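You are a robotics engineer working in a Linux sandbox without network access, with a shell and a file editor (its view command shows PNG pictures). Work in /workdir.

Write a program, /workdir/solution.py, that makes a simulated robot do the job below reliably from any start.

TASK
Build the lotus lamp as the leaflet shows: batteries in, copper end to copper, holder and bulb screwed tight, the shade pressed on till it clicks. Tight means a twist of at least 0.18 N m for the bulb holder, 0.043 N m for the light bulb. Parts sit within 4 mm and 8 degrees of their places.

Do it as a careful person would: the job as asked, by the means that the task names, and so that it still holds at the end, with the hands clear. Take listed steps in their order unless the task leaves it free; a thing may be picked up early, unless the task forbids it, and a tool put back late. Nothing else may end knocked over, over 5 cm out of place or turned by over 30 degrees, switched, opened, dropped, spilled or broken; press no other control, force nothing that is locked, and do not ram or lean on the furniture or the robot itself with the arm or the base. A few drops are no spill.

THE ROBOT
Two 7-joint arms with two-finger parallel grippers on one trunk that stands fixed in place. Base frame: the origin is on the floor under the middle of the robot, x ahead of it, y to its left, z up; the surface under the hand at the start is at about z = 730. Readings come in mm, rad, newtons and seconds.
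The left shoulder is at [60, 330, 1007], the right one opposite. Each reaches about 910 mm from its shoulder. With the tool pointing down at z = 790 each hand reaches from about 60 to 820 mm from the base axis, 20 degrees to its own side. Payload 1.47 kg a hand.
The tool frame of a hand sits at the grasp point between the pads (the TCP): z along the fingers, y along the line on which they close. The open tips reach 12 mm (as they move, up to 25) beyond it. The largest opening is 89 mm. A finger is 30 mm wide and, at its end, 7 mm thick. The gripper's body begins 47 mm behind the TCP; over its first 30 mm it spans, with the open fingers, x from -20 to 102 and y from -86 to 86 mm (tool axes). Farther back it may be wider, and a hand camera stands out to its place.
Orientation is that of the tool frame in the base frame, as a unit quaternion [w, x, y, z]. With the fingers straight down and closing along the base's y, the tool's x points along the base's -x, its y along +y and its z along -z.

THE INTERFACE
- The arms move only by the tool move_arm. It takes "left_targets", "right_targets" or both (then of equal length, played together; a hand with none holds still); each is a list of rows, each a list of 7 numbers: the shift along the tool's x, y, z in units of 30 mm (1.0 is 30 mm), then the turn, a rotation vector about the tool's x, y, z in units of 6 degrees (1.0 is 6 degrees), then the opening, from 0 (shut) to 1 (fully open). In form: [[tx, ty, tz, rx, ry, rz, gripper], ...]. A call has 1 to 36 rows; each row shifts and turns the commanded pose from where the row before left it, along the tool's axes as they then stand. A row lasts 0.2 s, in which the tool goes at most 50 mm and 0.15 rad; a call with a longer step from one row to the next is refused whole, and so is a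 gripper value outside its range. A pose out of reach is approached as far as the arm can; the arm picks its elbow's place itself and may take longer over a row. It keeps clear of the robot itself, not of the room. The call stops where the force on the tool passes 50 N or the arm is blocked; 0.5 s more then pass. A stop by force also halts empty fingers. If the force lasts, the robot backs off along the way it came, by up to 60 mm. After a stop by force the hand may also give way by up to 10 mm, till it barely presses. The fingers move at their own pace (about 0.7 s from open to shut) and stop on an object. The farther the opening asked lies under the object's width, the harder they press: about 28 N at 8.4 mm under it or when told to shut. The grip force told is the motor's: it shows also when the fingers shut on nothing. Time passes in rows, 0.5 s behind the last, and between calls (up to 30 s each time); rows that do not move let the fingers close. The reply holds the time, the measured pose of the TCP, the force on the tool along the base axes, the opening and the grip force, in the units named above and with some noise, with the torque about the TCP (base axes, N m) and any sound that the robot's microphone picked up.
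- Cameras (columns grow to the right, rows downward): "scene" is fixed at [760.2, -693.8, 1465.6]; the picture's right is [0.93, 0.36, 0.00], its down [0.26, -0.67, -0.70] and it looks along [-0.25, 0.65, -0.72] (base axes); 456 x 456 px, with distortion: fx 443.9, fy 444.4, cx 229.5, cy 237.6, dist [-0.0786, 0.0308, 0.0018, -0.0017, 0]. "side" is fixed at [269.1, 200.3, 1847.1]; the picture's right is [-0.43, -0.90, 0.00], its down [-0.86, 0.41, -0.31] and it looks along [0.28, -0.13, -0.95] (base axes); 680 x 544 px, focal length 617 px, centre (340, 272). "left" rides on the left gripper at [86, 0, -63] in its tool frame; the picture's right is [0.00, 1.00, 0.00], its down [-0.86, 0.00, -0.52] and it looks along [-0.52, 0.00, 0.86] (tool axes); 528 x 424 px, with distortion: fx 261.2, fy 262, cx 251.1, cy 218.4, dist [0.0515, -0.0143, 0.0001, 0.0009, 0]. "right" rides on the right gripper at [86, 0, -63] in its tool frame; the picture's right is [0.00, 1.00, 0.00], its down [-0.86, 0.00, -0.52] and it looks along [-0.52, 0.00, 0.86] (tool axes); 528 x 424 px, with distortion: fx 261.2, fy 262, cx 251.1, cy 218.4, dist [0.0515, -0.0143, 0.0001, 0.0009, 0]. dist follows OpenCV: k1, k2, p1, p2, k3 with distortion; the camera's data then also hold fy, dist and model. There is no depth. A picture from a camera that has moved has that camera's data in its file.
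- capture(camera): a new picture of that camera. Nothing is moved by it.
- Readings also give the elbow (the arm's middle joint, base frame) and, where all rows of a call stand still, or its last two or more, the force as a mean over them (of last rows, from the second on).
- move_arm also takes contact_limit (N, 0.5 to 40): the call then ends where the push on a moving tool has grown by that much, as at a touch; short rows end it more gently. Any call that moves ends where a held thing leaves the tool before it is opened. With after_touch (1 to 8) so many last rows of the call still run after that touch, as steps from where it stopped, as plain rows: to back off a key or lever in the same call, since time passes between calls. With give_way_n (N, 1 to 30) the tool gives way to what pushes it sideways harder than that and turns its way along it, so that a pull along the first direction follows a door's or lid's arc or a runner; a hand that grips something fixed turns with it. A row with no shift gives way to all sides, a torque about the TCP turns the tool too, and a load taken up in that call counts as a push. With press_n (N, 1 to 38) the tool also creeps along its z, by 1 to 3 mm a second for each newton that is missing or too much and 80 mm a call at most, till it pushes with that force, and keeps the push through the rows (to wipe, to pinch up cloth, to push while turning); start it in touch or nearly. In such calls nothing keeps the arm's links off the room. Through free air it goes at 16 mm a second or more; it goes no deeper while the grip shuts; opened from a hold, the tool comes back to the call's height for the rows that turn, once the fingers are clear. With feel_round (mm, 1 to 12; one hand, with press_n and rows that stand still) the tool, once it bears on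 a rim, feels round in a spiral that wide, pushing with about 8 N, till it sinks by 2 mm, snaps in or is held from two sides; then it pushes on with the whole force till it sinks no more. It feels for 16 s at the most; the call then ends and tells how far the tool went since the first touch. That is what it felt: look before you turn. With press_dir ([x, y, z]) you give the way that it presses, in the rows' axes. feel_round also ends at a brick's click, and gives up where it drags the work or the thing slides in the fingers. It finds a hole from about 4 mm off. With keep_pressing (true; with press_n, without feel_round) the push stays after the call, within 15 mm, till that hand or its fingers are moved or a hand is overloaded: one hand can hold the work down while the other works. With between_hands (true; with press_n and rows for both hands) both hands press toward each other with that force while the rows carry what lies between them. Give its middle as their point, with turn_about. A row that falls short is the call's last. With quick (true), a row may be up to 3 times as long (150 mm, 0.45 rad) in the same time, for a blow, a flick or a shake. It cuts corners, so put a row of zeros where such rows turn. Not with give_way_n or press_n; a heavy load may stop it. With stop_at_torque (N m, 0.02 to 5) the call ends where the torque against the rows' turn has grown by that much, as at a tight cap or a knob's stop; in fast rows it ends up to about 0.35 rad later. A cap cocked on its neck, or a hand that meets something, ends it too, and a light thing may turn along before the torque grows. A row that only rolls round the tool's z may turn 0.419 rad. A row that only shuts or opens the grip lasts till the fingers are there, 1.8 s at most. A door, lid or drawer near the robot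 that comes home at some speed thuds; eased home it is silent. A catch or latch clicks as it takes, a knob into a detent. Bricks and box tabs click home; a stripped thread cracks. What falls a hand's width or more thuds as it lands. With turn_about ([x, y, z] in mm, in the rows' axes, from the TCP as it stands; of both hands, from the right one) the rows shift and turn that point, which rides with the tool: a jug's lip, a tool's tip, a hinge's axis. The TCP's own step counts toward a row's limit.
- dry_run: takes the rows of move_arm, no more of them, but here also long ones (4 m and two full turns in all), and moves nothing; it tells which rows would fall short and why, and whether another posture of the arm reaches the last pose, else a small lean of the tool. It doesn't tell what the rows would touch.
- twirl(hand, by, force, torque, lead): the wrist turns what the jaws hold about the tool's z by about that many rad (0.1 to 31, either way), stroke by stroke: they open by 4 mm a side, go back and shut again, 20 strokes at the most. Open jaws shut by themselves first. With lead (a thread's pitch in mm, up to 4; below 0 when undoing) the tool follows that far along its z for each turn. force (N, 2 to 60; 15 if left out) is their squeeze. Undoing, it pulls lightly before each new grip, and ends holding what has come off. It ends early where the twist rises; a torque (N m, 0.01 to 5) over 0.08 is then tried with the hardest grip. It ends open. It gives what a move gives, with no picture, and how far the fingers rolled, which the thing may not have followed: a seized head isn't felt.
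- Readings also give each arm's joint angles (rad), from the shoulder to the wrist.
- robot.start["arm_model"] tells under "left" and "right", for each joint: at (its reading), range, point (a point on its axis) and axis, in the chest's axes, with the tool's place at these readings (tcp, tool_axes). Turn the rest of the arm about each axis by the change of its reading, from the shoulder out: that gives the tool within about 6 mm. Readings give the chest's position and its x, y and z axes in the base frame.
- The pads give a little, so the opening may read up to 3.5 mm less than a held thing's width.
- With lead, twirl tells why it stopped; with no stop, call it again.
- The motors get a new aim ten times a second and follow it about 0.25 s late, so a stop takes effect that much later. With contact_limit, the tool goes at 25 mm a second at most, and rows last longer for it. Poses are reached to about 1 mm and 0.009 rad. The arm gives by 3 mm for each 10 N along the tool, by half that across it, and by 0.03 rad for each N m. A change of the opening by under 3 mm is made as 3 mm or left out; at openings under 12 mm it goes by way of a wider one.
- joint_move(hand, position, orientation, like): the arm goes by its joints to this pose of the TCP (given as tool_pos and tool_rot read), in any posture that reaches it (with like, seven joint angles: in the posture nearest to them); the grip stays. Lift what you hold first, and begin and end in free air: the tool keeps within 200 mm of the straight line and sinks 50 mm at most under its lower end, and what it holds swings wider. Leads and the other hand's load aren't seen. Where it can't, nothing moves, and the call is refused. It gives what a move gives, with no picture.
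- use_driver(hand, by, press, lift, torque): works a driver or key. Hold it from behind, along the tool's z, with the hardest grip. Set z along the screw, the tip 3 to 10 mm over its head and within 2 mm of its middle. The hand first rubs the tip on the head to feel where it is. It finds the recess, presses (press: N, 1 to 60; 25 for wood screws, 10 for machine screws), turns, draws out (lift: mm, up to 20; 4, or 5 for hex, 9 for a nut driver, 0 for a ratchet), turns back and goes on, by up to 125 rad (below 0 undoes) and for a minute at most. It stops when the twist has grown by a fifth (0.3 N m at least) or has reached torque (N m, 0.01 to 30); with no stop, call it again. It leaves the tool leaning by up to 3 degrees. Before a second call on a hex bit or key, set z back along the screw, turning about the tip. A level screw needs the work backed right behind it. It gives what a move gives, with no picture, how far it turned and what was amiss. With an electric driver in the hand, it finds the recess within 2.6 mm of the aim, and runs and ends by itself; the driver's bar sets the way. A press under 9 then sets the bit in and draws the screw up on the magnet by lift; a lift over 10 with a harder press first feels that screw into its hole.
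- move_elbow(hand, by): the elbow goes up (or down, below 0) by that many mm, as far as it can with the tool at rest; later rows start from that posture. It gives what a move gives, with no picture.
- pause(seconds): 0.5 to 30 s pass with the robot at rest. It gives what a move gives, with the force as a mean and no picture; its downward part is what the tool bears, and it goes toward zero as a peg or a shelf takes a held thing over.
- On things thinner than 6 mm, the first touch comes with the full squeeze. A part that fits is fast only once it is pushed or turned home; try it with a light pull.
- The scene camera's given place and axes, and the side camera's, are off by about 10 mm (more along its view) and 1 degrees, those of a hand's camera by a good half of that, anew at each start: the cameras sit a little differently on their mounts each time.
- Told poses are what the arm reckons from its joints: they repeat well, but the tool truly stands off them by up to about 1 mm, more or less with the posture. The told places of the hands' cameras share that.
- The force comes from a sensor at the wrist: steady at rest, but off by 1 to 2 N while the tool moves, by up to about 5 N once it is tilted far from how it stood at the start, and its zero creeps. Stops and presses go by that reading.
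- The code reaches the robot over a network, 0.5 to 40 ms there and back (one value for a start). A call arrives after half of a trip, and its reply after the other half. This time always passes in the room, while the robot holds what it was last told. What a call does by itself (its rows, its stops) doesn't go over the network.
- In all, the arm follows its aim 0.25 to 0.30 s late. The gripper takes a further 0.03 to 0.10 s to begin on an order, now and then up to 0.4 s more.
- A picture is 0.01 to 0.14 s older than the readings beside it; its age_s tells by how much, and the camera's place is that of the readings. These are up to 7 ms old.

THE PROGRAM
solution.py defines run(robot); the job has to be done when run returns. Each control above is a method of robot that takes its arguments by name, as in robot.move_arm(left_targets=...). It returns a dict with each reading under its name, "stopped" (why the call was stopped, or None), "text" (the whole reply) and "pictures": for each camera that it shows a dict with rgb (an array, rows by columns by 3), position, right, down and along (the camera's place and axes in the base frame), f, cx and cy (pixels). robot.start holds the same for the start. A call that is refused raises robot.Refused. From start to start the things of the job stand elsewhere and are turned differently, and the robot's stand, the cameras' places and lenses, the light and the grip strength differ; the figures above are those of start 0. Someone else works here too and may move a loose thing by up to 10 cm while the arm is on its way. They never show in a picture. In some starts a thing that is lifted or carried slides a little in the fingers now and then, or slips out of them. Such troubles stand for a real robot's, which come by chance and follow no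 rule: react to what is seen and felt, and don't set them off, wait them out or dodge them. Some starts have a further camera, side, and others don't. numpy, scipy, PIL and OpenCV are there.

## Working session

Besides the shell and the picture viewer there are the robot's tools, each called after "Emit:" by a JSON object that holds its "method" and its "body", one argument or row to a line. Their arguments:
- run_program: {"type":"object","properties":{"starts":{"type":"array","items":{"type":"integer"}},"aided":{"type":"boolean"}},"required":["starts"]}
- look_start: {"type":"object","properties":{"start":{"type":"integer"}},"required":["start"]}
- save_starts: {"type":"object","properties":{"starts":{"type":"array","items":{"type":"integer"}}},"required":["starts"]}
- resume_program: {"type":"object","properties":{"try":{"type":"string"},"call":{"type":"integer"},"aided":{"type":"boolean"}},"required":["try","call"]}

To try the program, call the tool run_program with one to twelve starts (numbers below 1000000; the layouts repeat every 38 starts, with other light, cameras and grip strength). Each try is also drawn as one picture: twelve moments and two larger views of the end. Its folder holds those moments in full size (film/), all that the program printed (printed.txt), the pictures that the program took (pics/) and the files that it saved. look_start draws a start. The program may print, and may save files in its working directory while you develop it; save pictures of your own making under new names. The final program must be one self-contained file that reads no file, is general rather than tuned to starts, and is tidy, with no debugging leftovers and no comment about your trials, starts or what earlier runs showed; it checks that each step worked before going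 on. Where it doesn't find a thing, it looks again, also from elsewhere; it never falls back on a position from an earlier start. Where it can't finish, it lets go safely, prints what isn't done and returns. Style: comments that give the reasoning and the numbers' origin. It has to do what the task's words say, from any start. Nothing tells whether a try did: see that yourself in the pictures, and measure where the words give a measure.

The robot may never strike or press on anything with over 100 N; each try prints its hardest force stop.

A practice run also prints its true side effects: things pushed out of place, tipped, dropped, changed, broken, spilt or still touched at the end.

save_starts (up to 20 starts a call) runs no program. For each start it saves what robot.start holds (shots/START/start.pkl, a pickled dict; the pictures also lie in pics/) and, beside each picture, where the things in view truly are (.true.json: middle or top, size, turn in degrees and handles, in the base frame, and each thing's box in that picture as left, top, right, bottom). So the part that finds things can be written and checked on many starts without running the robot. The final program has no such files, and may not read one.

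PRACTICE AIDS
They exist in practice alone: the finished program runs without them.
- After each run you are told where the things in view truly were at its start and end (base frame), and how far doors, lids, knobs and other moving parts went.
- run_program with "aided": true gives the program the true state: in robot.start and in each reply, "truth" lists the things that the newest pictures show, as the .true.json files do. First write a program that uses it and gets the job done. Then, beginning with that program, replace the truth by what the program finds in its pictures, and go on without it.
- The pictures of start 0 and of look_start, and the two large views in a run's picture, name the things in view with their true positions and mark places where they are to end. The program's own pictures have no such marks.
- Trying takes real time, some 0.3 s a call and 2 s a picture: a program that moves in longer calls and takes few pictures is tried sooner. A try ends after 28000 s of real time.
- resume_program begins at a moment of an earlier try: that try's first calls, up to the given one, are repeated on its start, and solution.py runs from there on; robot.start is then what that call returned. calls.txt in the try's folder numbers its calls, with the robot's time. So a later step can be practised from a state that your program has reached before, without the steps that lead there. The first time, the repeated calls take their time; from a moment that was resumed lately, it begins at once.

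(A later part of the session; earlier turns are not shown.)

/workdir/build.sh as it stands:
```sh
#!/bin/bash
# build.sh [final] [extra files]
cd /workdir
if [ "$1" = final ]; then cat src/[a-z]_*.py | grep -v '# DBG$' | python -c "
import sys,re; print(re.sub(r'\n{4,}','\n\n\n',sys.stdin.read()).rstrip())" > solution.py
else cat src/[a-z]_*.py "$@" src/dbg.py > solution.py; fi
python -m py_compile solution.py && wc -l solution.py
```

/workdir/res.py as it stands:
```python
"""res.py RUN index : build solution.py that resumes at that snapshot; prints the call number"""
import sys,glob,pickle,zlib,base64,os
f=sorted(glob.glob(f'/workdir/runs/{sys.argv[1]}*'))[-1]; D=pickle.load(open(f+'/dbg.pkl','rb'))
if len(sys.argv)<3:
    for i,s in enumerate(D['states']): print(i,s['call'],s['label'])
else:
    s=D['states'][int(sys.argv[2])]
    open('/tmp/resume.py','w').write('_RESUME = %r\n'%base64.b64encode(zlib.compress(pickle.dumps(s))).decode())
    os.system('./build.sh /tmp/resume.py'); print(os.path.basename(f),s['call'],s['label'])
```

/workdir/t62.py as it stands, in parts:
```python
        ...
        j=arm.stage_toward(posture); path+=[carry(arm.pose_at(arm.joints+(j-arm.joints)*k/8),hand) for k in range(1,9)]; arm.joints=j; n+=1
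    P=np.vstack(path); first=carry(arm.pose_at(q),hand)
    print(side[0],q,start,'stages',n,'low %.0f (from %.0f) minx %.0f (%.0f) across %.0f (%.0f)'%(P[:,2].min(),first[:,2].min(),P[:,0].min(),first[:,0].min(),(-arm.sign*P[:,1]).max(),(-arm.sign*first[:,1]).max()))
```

```bash
cd /workdir && sed -i 's/^    P=np.vstack(path)/    if not path: continue\n    P=np.vstack(path)/' t62.py && python t62.py
```

```text
r [-85.  -8. 108. 105.  38.  73. -32.] [ 470.   -1. 1050.] stages 2 low 1017 (from 1014) minx 334 (404) across 38 (47)
l [ 170.  -43. -128.  111.   -9.   31.   -6.] [488. -79. 818.] stages 2 low 813 (from 782) minx 283 (421) across 118 (126)
l [ 175.  -57. -122.   95.  -27.   40.    6.] [ 498. -142.  818.] stages 2 low 816 (from 782) minx 254 (435) across 174 (195)
l [ 158.  -61. -111.  108.  -44.   40.   17.] [487. -78. 819.] stages 2 low 814 (from 783) minx 244 (421) across 106 (126)
l [ 165.  -50. -125.   94.  -17.   63.   -0.] [518.   2. 826.] stages 2 low 824 (from 792) minx 264 (472) across 40 (65)
l [-158.  -96.   76.   74.   74.   97.  -22.] [598. 617. 826.] stages 2 low 828 (from 792) minx 174 (550) across -108 (-443)
r [ -22.   38.   16.  113. -101.  -25.   89.] [ 608. -202.  802.] stages 2 low 796 (from 763) minx 334 (393) across -158 (-147)
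r [ 50.  41. -54. 129. -78. -63.  83.] [ 508. -123.  826.] stages 2 low 815 (from 787) minx 318 (329) across -72 (-72)
l [  86. -114.  -98.  151.   65.   12. -174.] [ 484.  154. 1016.] stages 3 low 810 (from 800) minx 113 (277) across -135 (-111)
r [-16.  -1.  39. 109.  32.  69. -29.] [ 473.  -37. 1051.] stages 2 low 1017 (from 1015) minx 334 (404) across -19 (12)
r [-16.  24.  50.  80.   8.  73.  -9.] [ 569.   -7. 1094.] stages 1 low 1044 (from 1058) minx 334 (498) across 10 (43)
l [125.  41. -56. 116.  11.  30.   5.] [ 298. -184.  819.] stages 2 low 807 (from 783) minx 98 (78) across 307 (293)
l [ -56.   40.   54.  116. -162.  -15.  142.] [557. 251. 826.] stages 2 low 811 (from 787) minx 305 (338) across -208 (-195)
r [ -65.   62.   70.   80.  143.  -56. -167.] [ 577. -488.  852.] stages 2 low 834 (from 816) minx 334 (400) across -225 (-422)
r [  82.    4.  -36.  152.  174.   81. -175.] [ 418.   77. 1011.] stages 2 low 881 (from 866) minx 202 (180) across 145 (121)
l [144. -47. -85. 102. -46.  85.   4.] [483.  50. 992.] stages 2 low 992 (from 980) minx 302 (398) across 40 (59)
l [ 78.  29.   2. 115. -85.  58. 150.] [ 326. -180.  834.] stages 2 low 842 (from 806) minx 30 (9) across 259 (266)
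r [-29. 100.  81. 148. -28. -73. -89.] [ 457.   28. 1016.] stages 4 low 871 (from 872) minx 208 (191) across 118 (76)
l [-110.  -34.  121.   83. -152.  -79.   87.] [430.  92. 994.] stages 2 low 982 (from 982) minx 284 (339) across 103 (27)
r [ -44.   66.   71.   82.  138.  -54. -164.] [ 602. -289.  820.] stages 2 low 805 (from 784) minx 334 (472) across -166 (-229)
r [-28.  93.  94. 149. -12. -75. -91.] [ 456.   28. 1086.] stages 4 low 945 (from 945) minx 205 (190) across 143 (75)
l [ 97.  56. -54.  88.   9.  77.  90.] [425. -45. 819.] stages 2 low 810 (from 785) minx 305 (286) across 287 (308)
l [ 91.  44. -62.  58.  -1. 111.  79.] [ 430.  -34. 1097.] stages 2 low 1056 (from 1063) minx 305 (294) across 267 (299)
r [-42.  92.  89. 111.  -2.  51. -90.] [450.  57. 991.] stages 3 low 898 (from 931) minx 334 (396) across 90 (93)
r [ 150.   23. -100.  131.   -5.   21. -134.] [424.  79. 994.] stages 3 low 981 (from 974) minx 193 (177) across 168 (160)
r [ 162.   24. -115.  121.   -2.   36. -141.] [ 425.   76. 1090.] stages 3 low 1046 (from 1070) minx 193 (177) across 156 (158)
l [-103.    6.  139.  117.   -5.   68.  -52.] [433.  78. 996.] stages 2 low 990 (from 984) minx 305 (343) across 37 (40)
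l [-99.   7. 136. 102.  -5.  83. -51.] [ 437.   79. 1091.] stages 2 low 1052 (from 1079) minx 305 (347) across 35 (38)
r [-102.   30.  131.  123.   -5.   66.  122.] [ 436. -135. 1066.] stages 3 low 1042 (from 1048) minx 334 (345) across -103 (-109)
r [-49.  34. 129. 117.  -1.  89.   3.] [ 132.    9. 1089.] stages 3 low 1046 (from 1056) minx 91 (71) across 148 (128)
r [-37.  35. 130. 118.  -1.  87.   3.] [  53.   20. 1091.] stages 3 low 1044 (from 1058) minx 12 (-9) across 191 (147)
r [ 95.  29. -68.  76.  27.  92. -17.] [ 433.   77. 1088.] stages 1 low 1036 (from 1076) minx 334 (358) across 80 (173)
r [-60.  24. 115. 132. -72.  43. -98.] [ 432.   37. 1000.] stages 3 low 984 (from 979) minx 213 (185) across 107 (114)
r [ -62.   30.  125.  123.  -64.   57. -109.] [ 435.   34. 1094.] stages 3 low 1041 (from 1073) minx 211 (186) across 107 (112)
l [134. -24. -61. 117. -50.  82.  45.] [ 364.  -12. 1048.] stages 2 low 1019 (from 1012) minx 162 (146) across 114 (124)
l [-54.  38. 100. 116. -21.  65. -61.] [430.  29. 997.] stages 3 low 981 (from 980) minx 305 (351) across 46 (54)
l [-54.  36. 106. 103. -17.  78. -60.] [ 432.   30. 1090.] stages 3 low 1053 (from 1073) minx 305 (353) across 48 (52)
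r [-83. -23. 114. 128. -42. -28.  53.] [506. 108. 995.] stages 2 low 984 (from 976) minx 246 (241) across 145 (159)
r [-94.  -2. 131. 124. -41.  -6.  40.] [ 515.   99. 1087.] stages 2 low 1045 (from 1068) minx 255 (246) across 137 (150)
l [ 87. -34. -76. 106. -14.  79. 104.] [ 520.  322. 1062.] stages 1 low 1067 (from 1045) minx 291 (431) across -315 (-292)
l [-105.   16.  105.  107.    4.   77.   89.] [ 519.  324. 1059.] stages 2 low 1028 (from 1043) minx 305 (429) across -261 (-294)
l [-45.  37.  90. 102. -38.  80. -33.] [521. 111. 998.] stages 2 low 987 (from 986) minx 305 (430) across -6 (6)
l [-41.  33.  92.  87. -33.  93. -36.] [ 518.  107. 1094.] stages 2 low 1045 (from 1082) minx 305 (428) across 3 (9)
r [ 92.  23. -40.  86. -14.  66.  13.] [ 447.  144. 1048.] stages 2 low 1018 (from 1012) minx 250 (223) across 227 (256)
r [-108.  -57.  100.   46.   58.  106.   93.] [ 519.  112. 1044.] stages 1 low 1076 (from 1032) minx 226 (431) across 181 (192)
r [ -76.   -0.  119.  128.  -35.   17. -134.] [480.  62. 992.] stages 2 low 981 (from 972) minx 258 (244) across 126 (131)
r [ -72.   12.  121.  118.  -39.   35. -136.] [ 482.   63. 1090.] stages 2 low 1047 (from 1071) minx 258 (246) across 127 (132)
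l [-50.  26.  91. 111. -20.  65. -45.] [478.  53. 993.] stages 2 low 981 (from 978) minx 305 (389) across 35 (49)
l [-51.  23.  95.  97. -16.  79. -46.] [ 483.   59. 1088.] stages 2 low 1049 (from 1073) minx 305 (394) across 39 (44)
l [  80.  -61.  -96.  149.  -34.   43. -106.] [405. 254. 821.] stages 2 low 810 (from 787) minx 195 (324) across -254 (-215)
l [-28.  39.  69.  79.   1.  68. 112.] [ 599.   10. 1089.] stages 2 low 1058 (from 1069) minx 305 (514) across 6 (16)
r [-24.  73.  89.  95. -15.  61. -76.] [439. 125. 997.] stages 3 low 960 (from 978) minx 334 (388) across 160 (171)
l [-133.   32.  131.  122.   -4.   80.   93.] [ 427.  353. 1059.] stages 3 low 1044 (from 1042) minx 305 (338) across -291 (-324)
l [-92.  20. 126. 124. -17.  69. -46.] [428. 136. 992.] stages 3 low 988 (from 980) minx 305 (339) across -26 (-20)
l [-91.  21. 129. 109. -16.  85. -47.] [ 430.  140. 1088.] stages 3 low 1057 (from 1076) minx 305 (341) across -29 (-24)
r [-84. -52.  94.  68.  53. 100.  87.] [ 426.  140. 1046.] stages 1 low 1076 (from 1033) minx 241 (341) across 173 (216)
r [ -70.   24.   95.   94.  -24.   88. -153.] [ 541. -262. 1091.] stages 3 low 1067 (from 1079) minx 334 (424) across -116 (-173)
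l [ 87. -35. -79. 159.   9.   3. -28.] [459. 176. 872.] stages 2 low 859 (from 833) minx 288 (277) across -141 (-125)
l [-90.  -3. 117. 111.   3.  68. -65.] [483. 103. 993.] stages 2 low 988 (from 980) minx 305 (394) across 5 (13)
l [-87.  -2. 114.  96.   2.  84. -64.] [ 481.  103. 1088.] stages 2 low 1056 (from 1075) minx 305 (393) across 4 (14)
l [-122.   20.  124.  110.    3.   81.   93.] [ 481.  314. 1085.] stages 3 low 1049 (from 1068) minx 305 (392) across -286 (-284)
l [ 85. -92. -94. 139. -64.  62. -83.] [451. 252. 820.] stages 2 low 805 (from 785) minx 96 (366) across -267 (-215)
l [101. -19. -46. 121. -44.  77.  41.] [ 425.   82. 1044.] stages 2 low 1015 (from 1008) minx 237 (223) across 52 (66)
l [110. -33. -91. 151.   8.   2. -25.] [473. 105. 868.] stages 2 low 856 (from 829) minx 294 (313) across -68 (-55)
r [ -54.   22.  100.  127.  -69.   35. -110.] [493.  21. 995.] stages 3 low 979 (from 976) minx 274 (250) across 85 (96)
l [ 120.  -37. -114.  132.   17.   43. -142.] [463. 162. 821.] stages 2 low 814 (from 786) minx 273 (396) across -138 (-119)
r [-35. -38.  91. 143.  46.  -8.   6.] [443.  41. 991.] stages 2 low 983 (from 971) minx 140 (130) across 115 (116)
l [ 143.  -12. -102.  109.  -13.   69.  -41.] [458.  44. 992.] stages 2 low 989 (from 980) minx 305 (368) across 63 (73)
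r [  26.   -5.   -9.  160.  154.   82. -170.] [ 487.  -94. 1014.] stages 2 low 889 (from 872) minx 239 (213) across -8 (-46)
r [  26.  -20.   -7.  158.  154.   66. -165.] [ 485.  -93. 1091.] stages 2 low 959 (from 946) minx 226 (212) across -23 (-45)
r [ 158.  -78. -108.  148.  -26.  -85.  -68.] [ 440.   27. 1011.] stages 2 low 886 (from 874) minx 203 (173) across 58 (74)
l [ 101.  -34. -101.  143.    8.   39. -134.] [427. 206. 821.] stages 2 low 816 (from 789) minx 275 (354) across -185 (-163)
r [-91. -28. 148.  86. -25.  81. -70.] [425.  95. 996.] stages 2 low 986 (from 976) minx 221 (216) across 297 (302)
l [  90.  -41.  -96.  148.   -4.   35. -128.] [420. 227. 822.] stages 2 low 814 (from 788) minx 255 (343) across -215 (-185)
r [166. -89. -96. 142. -20. -81. -83.] [ 417.   93. 1047.] stages 2 low 916 (from 903) minx 178 (164) across 121 (139)
r [-23.  30. 114. 112. -12.  62. -75.] [ 111.  163. 1094.] stages 3 low 1052 (from 1065) minx 49 (21) across 238 (234)
l [-78.  17. 116. 119. -16.  68. -38.] [438.  94. 998.] stages 2 low 986 (from 985) minx 305 (346) across 15 (21)
l [-77.  17. 120. 105. -15.  83. -38.] [ 432.   87. 1087.] stages 2 low 1051 (from 1075) minx 305 (340) across 29 (30)
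l [-94.   1. 133.  97.   0.  83. -54.] [ 431.   31. 1094.] stages 2 low 1054 (from 1082) minx 305 (341) across 76 (85)
r [-15.  92.  54. 120. -66. -80. -47.] [465.  49. 944.] stages 3 low 747 (from 723) minx 282 (255) across 119 (94)
r [ -44.  103.   73.  111.   -7.   43. -108.] [449.  55. 817.] stages 3 low 749 (from 756) minx 334 (385) across 72 (86)
```

```bash
cd /workdir && python res.py 050_start228 | tail -14 | head -5; python res.py 050_start247 | head -9
```

```text
15 574 the bulb holder at 216 mm
16 580 TROUBLE the right hand does not get to its rest (no way)
17 585 TROUBLE the right hand does not get to its rest (no way)
18 588 TROUBLE the right hand does not get to its rest (no way)
19 591 TROUBLE the right hand does not get to its rest (no way)
0 56 the first battery
1 97 the second battery
2 142 the foot cover at 14 mm
3 181 the stem sleeve at 54 mm
4 210 the leaf pair at 70 mm
5 241 the stem sleeve at 82 mm
6 243 TROUBLE the right hand does not get to its rest (stopped (left hand): the arm was blocked (arm near the other arm); the commanded pose is now the measured one)
7 303 the stem sleeve at 82 mm
8 342 the leaf pair at 98 mm
```

```bash
cd /workdir && python res.py 050_start228 15
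```

```text
2129 solution.py
050_start228 574 the bulb holder at 216 mm
```

Emit:
{"method": "resume_program", "body": {
  "try": "050_start228",
  "call": 574
}}

```text
start 228: the program ran to its end; ended at 1365 s after 153 calls; force stops 0; side effects: none; picture: runs/051_start228/film.png
truly, at the start (base frame, mm): lamp foot middle [555.0, 79.0, 844.0], turned 114.0 degrees; battery middle [384.0, -119.0, 743.0], turned -78.0 degrees; battery middle [397.0, -182.0, 743.0], turned -78.0 degrees; foot cover middle [619.0, -357.0, 756.0], turned 93.0 degrees; stem sleeve middle [601.0, -263.0, 744.0], turned 143.0 degrees; leaf pair middle [657.0, -90.0, 743.0], turned 23.0 degrees; stem sleeve middle [452.0, -219.0, 744.0], turned -13.0 degrees; leaf pair middle [667.0, -179.0, 743.0], turned -168.0 degrees; stem sleeve middle [606.0, -17.0, 738.0], turned -177.0 degrees; calyx middle [466.0, 348.0, 743.0], turned 173.0 degrees; large petal tier middle [658.0, 482.0, 752.0], turned -62.0 degrees; spacer middle [508.0, 541.0, 740.0], turned 50.0 degrees; medium petal tier middle [593.0, 257.0, 757.0], turned 151.0 degrees; spacer middle [377.0, 260.0, 740.0], turned -16.0 degrees; small petal tier middle [368.0, 474.0, 758.0], turned -39.0 degrees; stamen crown middle [460.0, 267.0, 741.0], turned -97.0 degrees
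truly, at the end (base frame, mm): lamp foot middle [434.0, 79.0, 844.0], turned 132.0 degrees; battery middle [417.0, 98.0, 751.0], turned 132.0 degrees; battery middle [450.0, 60.0, 751.0], turned -48.0 degrees; foot cover middle [434.0, 78.0, 764.0], turned 164.0 degrees; stem sleeve middle [433.0, 79.0, 847.0], turned 178.0 degrees; leaf pair middle [433.0, 79.0, 807.0], turned 15.0 degrees; stem sleeve middle [433.0, 79.0, 820.0], turned 88.0 degrees; leaf pair middle [433.0, 79.0, 835.0], turned -78.0 degrees; stem sleeve middle [433.0, 78.0, 792.0], turned 138.0 degrees; calyx middle [433.0, 82.0, 862.0], turned 95.0 degrees; large petal tier middle [433.0, 79.0, 885.0], turned -172.0 degrees; spacer middle [508.0, 541.0, 740.0], turned 50.0 degrees; medium petal tier middle [593.0, 257.0, 757.0], turned 151.0 degrees; spacer middle [377.0, 260.0, 740.0], turned -16.0 degrees; small petal tier middle [433.0, 79.0, 908.0], turned -173.0 degrees; stamen crown middle [433.0, 79.0, 906.0], turned 175.0 degrees
The lamp is built.
```

```bash
cd /workdir && ls runs | tail -5 && grep -n -E "HEARD|leant|stage|rest" runs/051_start228/log.txt | head -40; cat runs/051_start228/printed.txt | tail -20
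```

```text
050_start244
050_start245
050_start246
050_start247
051_start228
3:      stage right [-100.   28.  133.  108.   -4.   80.  125.] [-79.  16. 103. 101.  -3.  81.  97.] [ 498. -168. 1084.]
4:      stage right [-79.  17. 103. 101.  -4.  81.  97.] [-58.  -8.  73. 101.  -3.  82.  69.] [ 509. -213. 1079.]
77:    HEARD heard: snap [-1.  -2.2 15.6] [ 433.    78.4 1049.5]
80:      stage right [ 97.  32. -73.  76.  30.  93. -18.] [ 67.  15. -52.  83.  21.  91. -13.] [ 518.  -81. 1096.]
The lamp is built.
```

```bash
cd /workdir && cat src/b_arm.py
```

```text
# ---------------------------------------------------------------- the arms

CAMERA = np.array([86.0, 0.0, -63.0])   # given place of a hand's camera in the tool frame
CAMERA_TILT = 31.0                      # it looks back toward the fingers by this much


def fingertip(gap):
    """How far the tips reach beyond the TCP: they swing on 55 mm links, 12 open and 25 nearly shut."""
    return np.sqrt(55 ** 2 - (gap / 2 - 8.93) ** 2) - 30.04


def gripper_boxes(gap):
    """The hand as boxes (lowest and highest corner) in the tool frame: six for the fingers, then the rest."""
    pad, tip = gap / 2, fingertip(gap)
    finger = np.array([[[-15.5, pad, tip - 11], [15.5, pad + 7.5, tip]],
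                       [[-16, pad, tip - 46], [16, pad + 14, tip - 11]],
                       [[-16, pad, tip - 75], [16, pad + 23, tip - 46]]])
    rest = [[[-12, -pad - 45, -100], [12, pad + 45, tip - 60]],     # knuckles
            [[-26, -55, -85], [26, 55, -46]],                       # palm
            [[-60, -48, -330], [42, 48, -83]],                      # motor and wrist
            [[24, -15, -130], [116, 15, -75]],                      # camera on its bracket
            [[76, -15, -75], [104, 15, -62]]]                       # the camera's front
    return np.concatenate([finger, np.sort(finger * [1, -1, 1], axis=1), rest])


def corners(box):
    return np.array(list(itertools.product(*box.T)))


def hand_cloud(hand):
    return carry(hand, np.vstack([box_edges(*box)[::5, 0] for box in gripper_boxes(FULL_GAP)]))


class Arm:
    """One arm. Rows count from the commanded pose, so that pose is tracked here."""

    def __init__(self, robot, side):
        self.robot, self.side = robot, side
        self.sign = 1 if side == "left" else -1
        self.shoulder = np.array([60.0, 330.0 * self.sign, 1007.0])
        self.mount = np.zeros(6)        # how the camera sits off its told place
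        self.heard = ""
        self.read(robot.start)
        self.command, self.adrift = self.pose, False
        self.opening = min(1.0, self.gap / FULL_GAP)

    def read(self, reply):
        w, x, y, z = reply[self.side + "_tool_rot"]
        self.pose = pose(reply[self.side + "_tool_pos"], Rotation.from_quat([x, y, z, w]).as_matrix())
        self.force = np.array(reply[self.side + "_wrist_force"])
        self.gap = reply[self.side + "_finger_gap"]
        self.squeeze = reply[self.side + "_finger_force"]
        self.joints = np.degrees(reply[self.side + "_joint angles"])
        self.elbow = np.array(reply[self.side + "_elbow"])
        self.stopped = reply.get("stopped") or ""
        self.heard += " ".join(line for line in reply.get("text", "").splitlines() if "heard" in line)

    def distance(self, point):
        return np.linalg.norm(point[..., :2] - self.shoulder[:2], axis=-1)

    def heading(self, point):
        return bearing(point[:2] - self.shoulder[:2])

    def roll(self, goal):
        """About how far the last joint stands from the middle of its range of +-175 degrees."""
        return wrap(split(goal[:3, :3])[1] - self.heading(goal[:3, 3]))

    def wrist(self, goal):
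        """Where the forearm ends: 247 up the tool and 76 beside it, toward the shoulder (from the arm's model)."""
        along, joint = goal[:3, 2], goal[:3, 3] - 247 * goal[:3, 2]
        toward = self.shoulder - joint
        return joint + 76 * unit(toward - along * (toward @ along))

    def stretch(self, goal):
        return np.linalg.norm(self.wrist(goal) - self.shoulder)

    def strain(self, goal):
        """A cost that is 0 for an easy pose and grows toward the ends of the arm's range."""
        stretch, roll = self.stretch(goal), abs(self.roll(goal))
        if not 175 < stretch < 638 or roll > 172:
            return np.inf
        # Where the tool comes into line with the forearm, the wrist may flip over.
        reach = unit(self.wrist(goal) - self.shoulder)
        bend = np.arctan2(goal[:3, 2] @ unit(reach * reach[2] - UP), goal[:3, 2] @ reach) - self.fold(stretch)
        return (0.3 * max(0, stretch - 600, (250 - stretch) / 2) + 6 * max(0, stretch - 630)
                + 0.15 * max(0, roll - 90) + max(0, roll - 140, 4 * (roll - 157))
                + 0.25 * max(0, 20 - np.degrees(bend)))

    @staticmethod
    def fold(stretch):
        """The angle in rad between the forearm (351 long, after an upper arm of 298) and the line to the shoulder."""
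        return np.arccos(np.clip((stretch ** 2 + 351 ** 2 - 298 ** 2) / (2 * stretch * 351), -1, 1))

    def forearm(self, goal):
        """Points along the forearm, taking the elbow to be up."""
        wrist, fold = self.wrist(goal), self.fold(self.stretch(goal))
        back = unit(self.shoulder - wrist)
        return np.linspace(wrist, wrist + 351 * (np.cos(fold) * back + np.sin(fold) * unit(UP - back * back[2])), 7)

    def wrist_body(self, goal):
        """Points round which the wrist reaches 40 mm. Behind a nearly level tool it may swing to any side."""
        ring = carry(goal, circle(82, -247, 25))
        return ring[(np.linalg.norm(ring - self.wrist(goal), axis=1) < 60) | (goal[2, 2] > -0.35)]

    def cloud(self):
        """Points on the hand and round the forearm, which is about 110 thick, as they stand."""
        line = np.linspace(self.wrist(self.pose), self.elbow, 10)
        return np.vstack([hand_cloud(self.pose)] + [line + 55 * way for way in np.r_[np.eye(3), -np.eye(3)]])

    def path(self, goals, step=45.0):
        """Poses, one a row, through the goals. The yaw takes the way round that the last joint allows."""
        at, (tip, yaw) = self.command[:3, 3], split(self.command[:3, :3])
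        near = self.heading(at) + self.sign * self.joints[6]
        yaw = near + wrap(yaw - near)
        poses = []
        for goal in goals:
            to, (to_tip, to_yaw) = goal[:3, 3], split(goal[:3, :3])
            if abs(wrap(to_yaw - yaw)) < 25 and np.linalg.norm(to - at) < 150:
                to_yaw = yaw + wrap(to_yaw - yaw)
            else:
                to_yaw = self.heading(to) + self.roll(goal)
            angle = np.linalg.norm(to_tip - tip) + abs(to_yaw - yaw)
            count = int(max(np.linalg.norm(to - at) / step, angle / min(8.0, step))) + 1    # a row may turn 8.6
            for t in np.arange(1, count + 1) / count:
                rot = turn(tip + (to_tip - tip) * t) @ tool(yaw + (to_yaw - yaw) * t)
                poses.append(pose(at + (to - at) * t, rot))
            at, tip, yaw = to, to_tip, to_yaw
        return poses

    def rows(self, poses):
        steps = [inverse(a) @ b for a, b in zip([self.command] + poses, poses)]
        rows = [np.r_[s[:3, 3] / 30, turn_vector(s[:3, :3]) / 6, self.opening] for s in steps]
        return {self.side + "_targets": np.round(rows, 6).tolist()}

    def can_reach(self, *goals):
        poses = self.path(goals)
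        poses = poses[::-(len(poses) // 36 + 1)][::-1]
        verdict = self.robot.dry_run(**self.rows(poses))["text"]
        if "every row is in reach" not in verdict: say("      dry:", len(poses), verdict[:260].replace(chr(10), " "))  # DBG
        return "every row is in reach" in verdict

    def run(self, poses, **options):
        for first in range(0, len(poses), 36):
            batch = poses[first:first + 36]
            self.read(self.robot.move_arm(**self.rows(batch), **options))
            self.command = batch[-1]
            if self.stopped:
                break

    def lose_track(self):
        self.command, self.adrift = self.pose, True

    def move(self, *goals, gap=None, step=45.0, free=True):
        """Goes through the goals and checks the arrival. free: the tool ends touching nothing."""
        if gap is not None:
            self.opening = min(1.0, gap / FULL_GAP)
        self.run(self.path(goals, step) + [goals[-1]])
        miss = inverse(self.command) @ self.pose
        far = np.linalg.norm(miss[:3, 3]) > 6 or np.linalg.norm(turn_vector(miss[:3, :3])) > 3
        if self.stopped or (far and not self.adrift):
            self.lose_track()
            raise Trouble(f"the {self.side} hand did not arrive ({self.stopped or 'out of reach'})")
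        if free:
            # The joints stick by about 0.5 mm, so one reading corrects only a third of the belief.
            share = 1.0 if self.adrift else 0.35
            self.command = self.command @ pose(miss[:3, 3] * share, turn(turn_vector(miss[:3, :3]) * share))
            self.adrift = False

    def touch(self, goal, limit, step=4.0):
        """Goes straight toward the goal; true if a push of that many newtons ended it early."""
        start = self.command[:3, 3]
        self.run(self.path([goal], step), contact_limit=limit)
        if not self.stopped:
            return False
        if "as much as was asked" not in self.stopped:
            self.lose_track()
            raise Trouble(f"the {self.side} hand was stopped ({self.stopped})")
        way = unit(goal[:3, 3] - start)
        self.command = pose(start + way * ((self.pose[:3, 3] - start) @ way), goal[:3, :3])
        return True

    def fingers(self, gap):
        self.opening = min(1.0, gap / FULL_GAP)
        self.run([self.command] * 3)

    def press(self, newtons, **options):
        """Pushes straight down, however the tool stands."""
        self.run([self.command] * 2, press_n=newtons, press_dir=(-self.command[2, :3]).tolist(), **options)
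        self.lose_track()

    def twirl(self, **options):
        """Turns what lies between the fingers clockwise; true once the twist has reached the torque asked."""
        self.read(self.robot.twirl(hand=self.side, **options))
        say("    twirl", self.pose[:3, 3], self.text)  # DBG
        self.lose_track()
        self.opening = min(1.0, self.gap / FULL_GAP)
        return "rose to the torque" in self.stopped

    def pose_at(self, joints):
        """The tool's pose at these joint angles, by the arm's model."""
        model, frame = self.robot.start["arm_model"][self.side], pose(self.shoulder * UP)
        for angle, point, axis in zip(joints - np.degrees(model["at"]), model["point"], model["axis"]):
            frame = frame @ pose(point, turn(angle * np.array(axis))) @ pose(-np.array(point))
        return frame @ pose(model["tcp"], np.transpose(model["tool_axes"]))

    def rest(self, aside=0):
        """Goes up and beside the work (aside: degrees farther out), in a posture that leaves each joint room."""
        posture = np.array([-15 - 7 * self.sign - aside, -26, 0, 122, 0, 84, 0])
        refused = False
        for stage in range(20):
            if abs(posture - self.joints).max() < 5:
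                return
            if stage == 0 or refused:
                # Where the joints find no way, the hand first goes straight, a third of the way to its place.
                way = (self.pose_at(posture) - self.command)[:3, 3] * refused / 3
                self.adrift = True      # with a joint at its end, this move may fall short
                self.move(self.raised(shifted(self.command, way), 1090))
            refused = not self.turn_joints(self.stage_toward(posture))
        raise Trouble(f"the {self.side} hand does not get to its rest")

    def stage_toward(self, posture):
        """The posture itself or, where the way there would dip to the lamp's 300 mm, a higher one on that way."""
        way, hand = posture - self.joints, np.vstack([corners(box) for box in gripper_boxes(self.gap)])

        def height(joints):
            return carry(self.pose_at(joints), hand)[:, 2].min() - TABLE

        if min(height(self.joints + way * k / 8) for k in range(1, 9)) > 305:
            return posture
        joints = self.joints + way * min(1, 30 / abs(way).max())
        # With the second joint near 0 the first and third lie in line, and a move would leave them as they are.
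        joints[1] = -8 if abs(joints[1]) < 8 else joints[1]
        for _ in range(20):     # shoulder and elbow lift the hand
            if height(joints) < 330:
                joints = max((joints + by * np.eye(7)[k] for k, by in ((1, -2), (3, -2), (3, 2))), key=height)
        say("      stage", self.side, self.joints.round(), joints.round(), self.pose_at(joints)[:3, 3].round())  # DBG
        return joints

    def turn_joints(self, joints):
        """Goes to these joint angles; false if the robot finds no way there."""
        goal = self.pose_at(joints)
        x, y, z, w = Rotation.from_matrix(goal[:3, :3]).as_quat().tolist()
        try:
            self.read(self.robot.joint_move(hand=self.side, position=goal[:3, 3].tolist(), orientation=[w, x, y, z],
                                            like=np.radians(joints).tolist()))
        except self.robot.Refused:
            say("      joint_move refused", __import__("sys").exc_info()[1])  # DBG
            return False
        self.lose_track()
        if self.stopped:
            raise Trouble(f"the {self.side} hand does not get to its rest ({self.stopped})")
        return True

    @property
    def wound_up(self):
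        """Over many moves the joints drift toward their ends, or the wrist flips over."""
        return (abs(self.joints[[0, 2, 4]]) > [85, 85, 110]).any() or self.joints[5] < 10

    def drawn_in(self, goal):
        """The goal, moved level toward the shoulder as far as the arm's length demands."""
        while self.stretch(goal) > 625 and self.distance(goal[:3, 3]) > 300:
            goal = shifted(goal, -10 * level(self.heading(goal[:3, 3])))
        return goal

    def raised(self, goal, height):
        return self.drawn_in(shifted(goal, UP * max(0, height - goal[2, 3])))

    def look(self):
        return View(self.robot.capture(camera=self.side)["pictures"][self.side], self)
```

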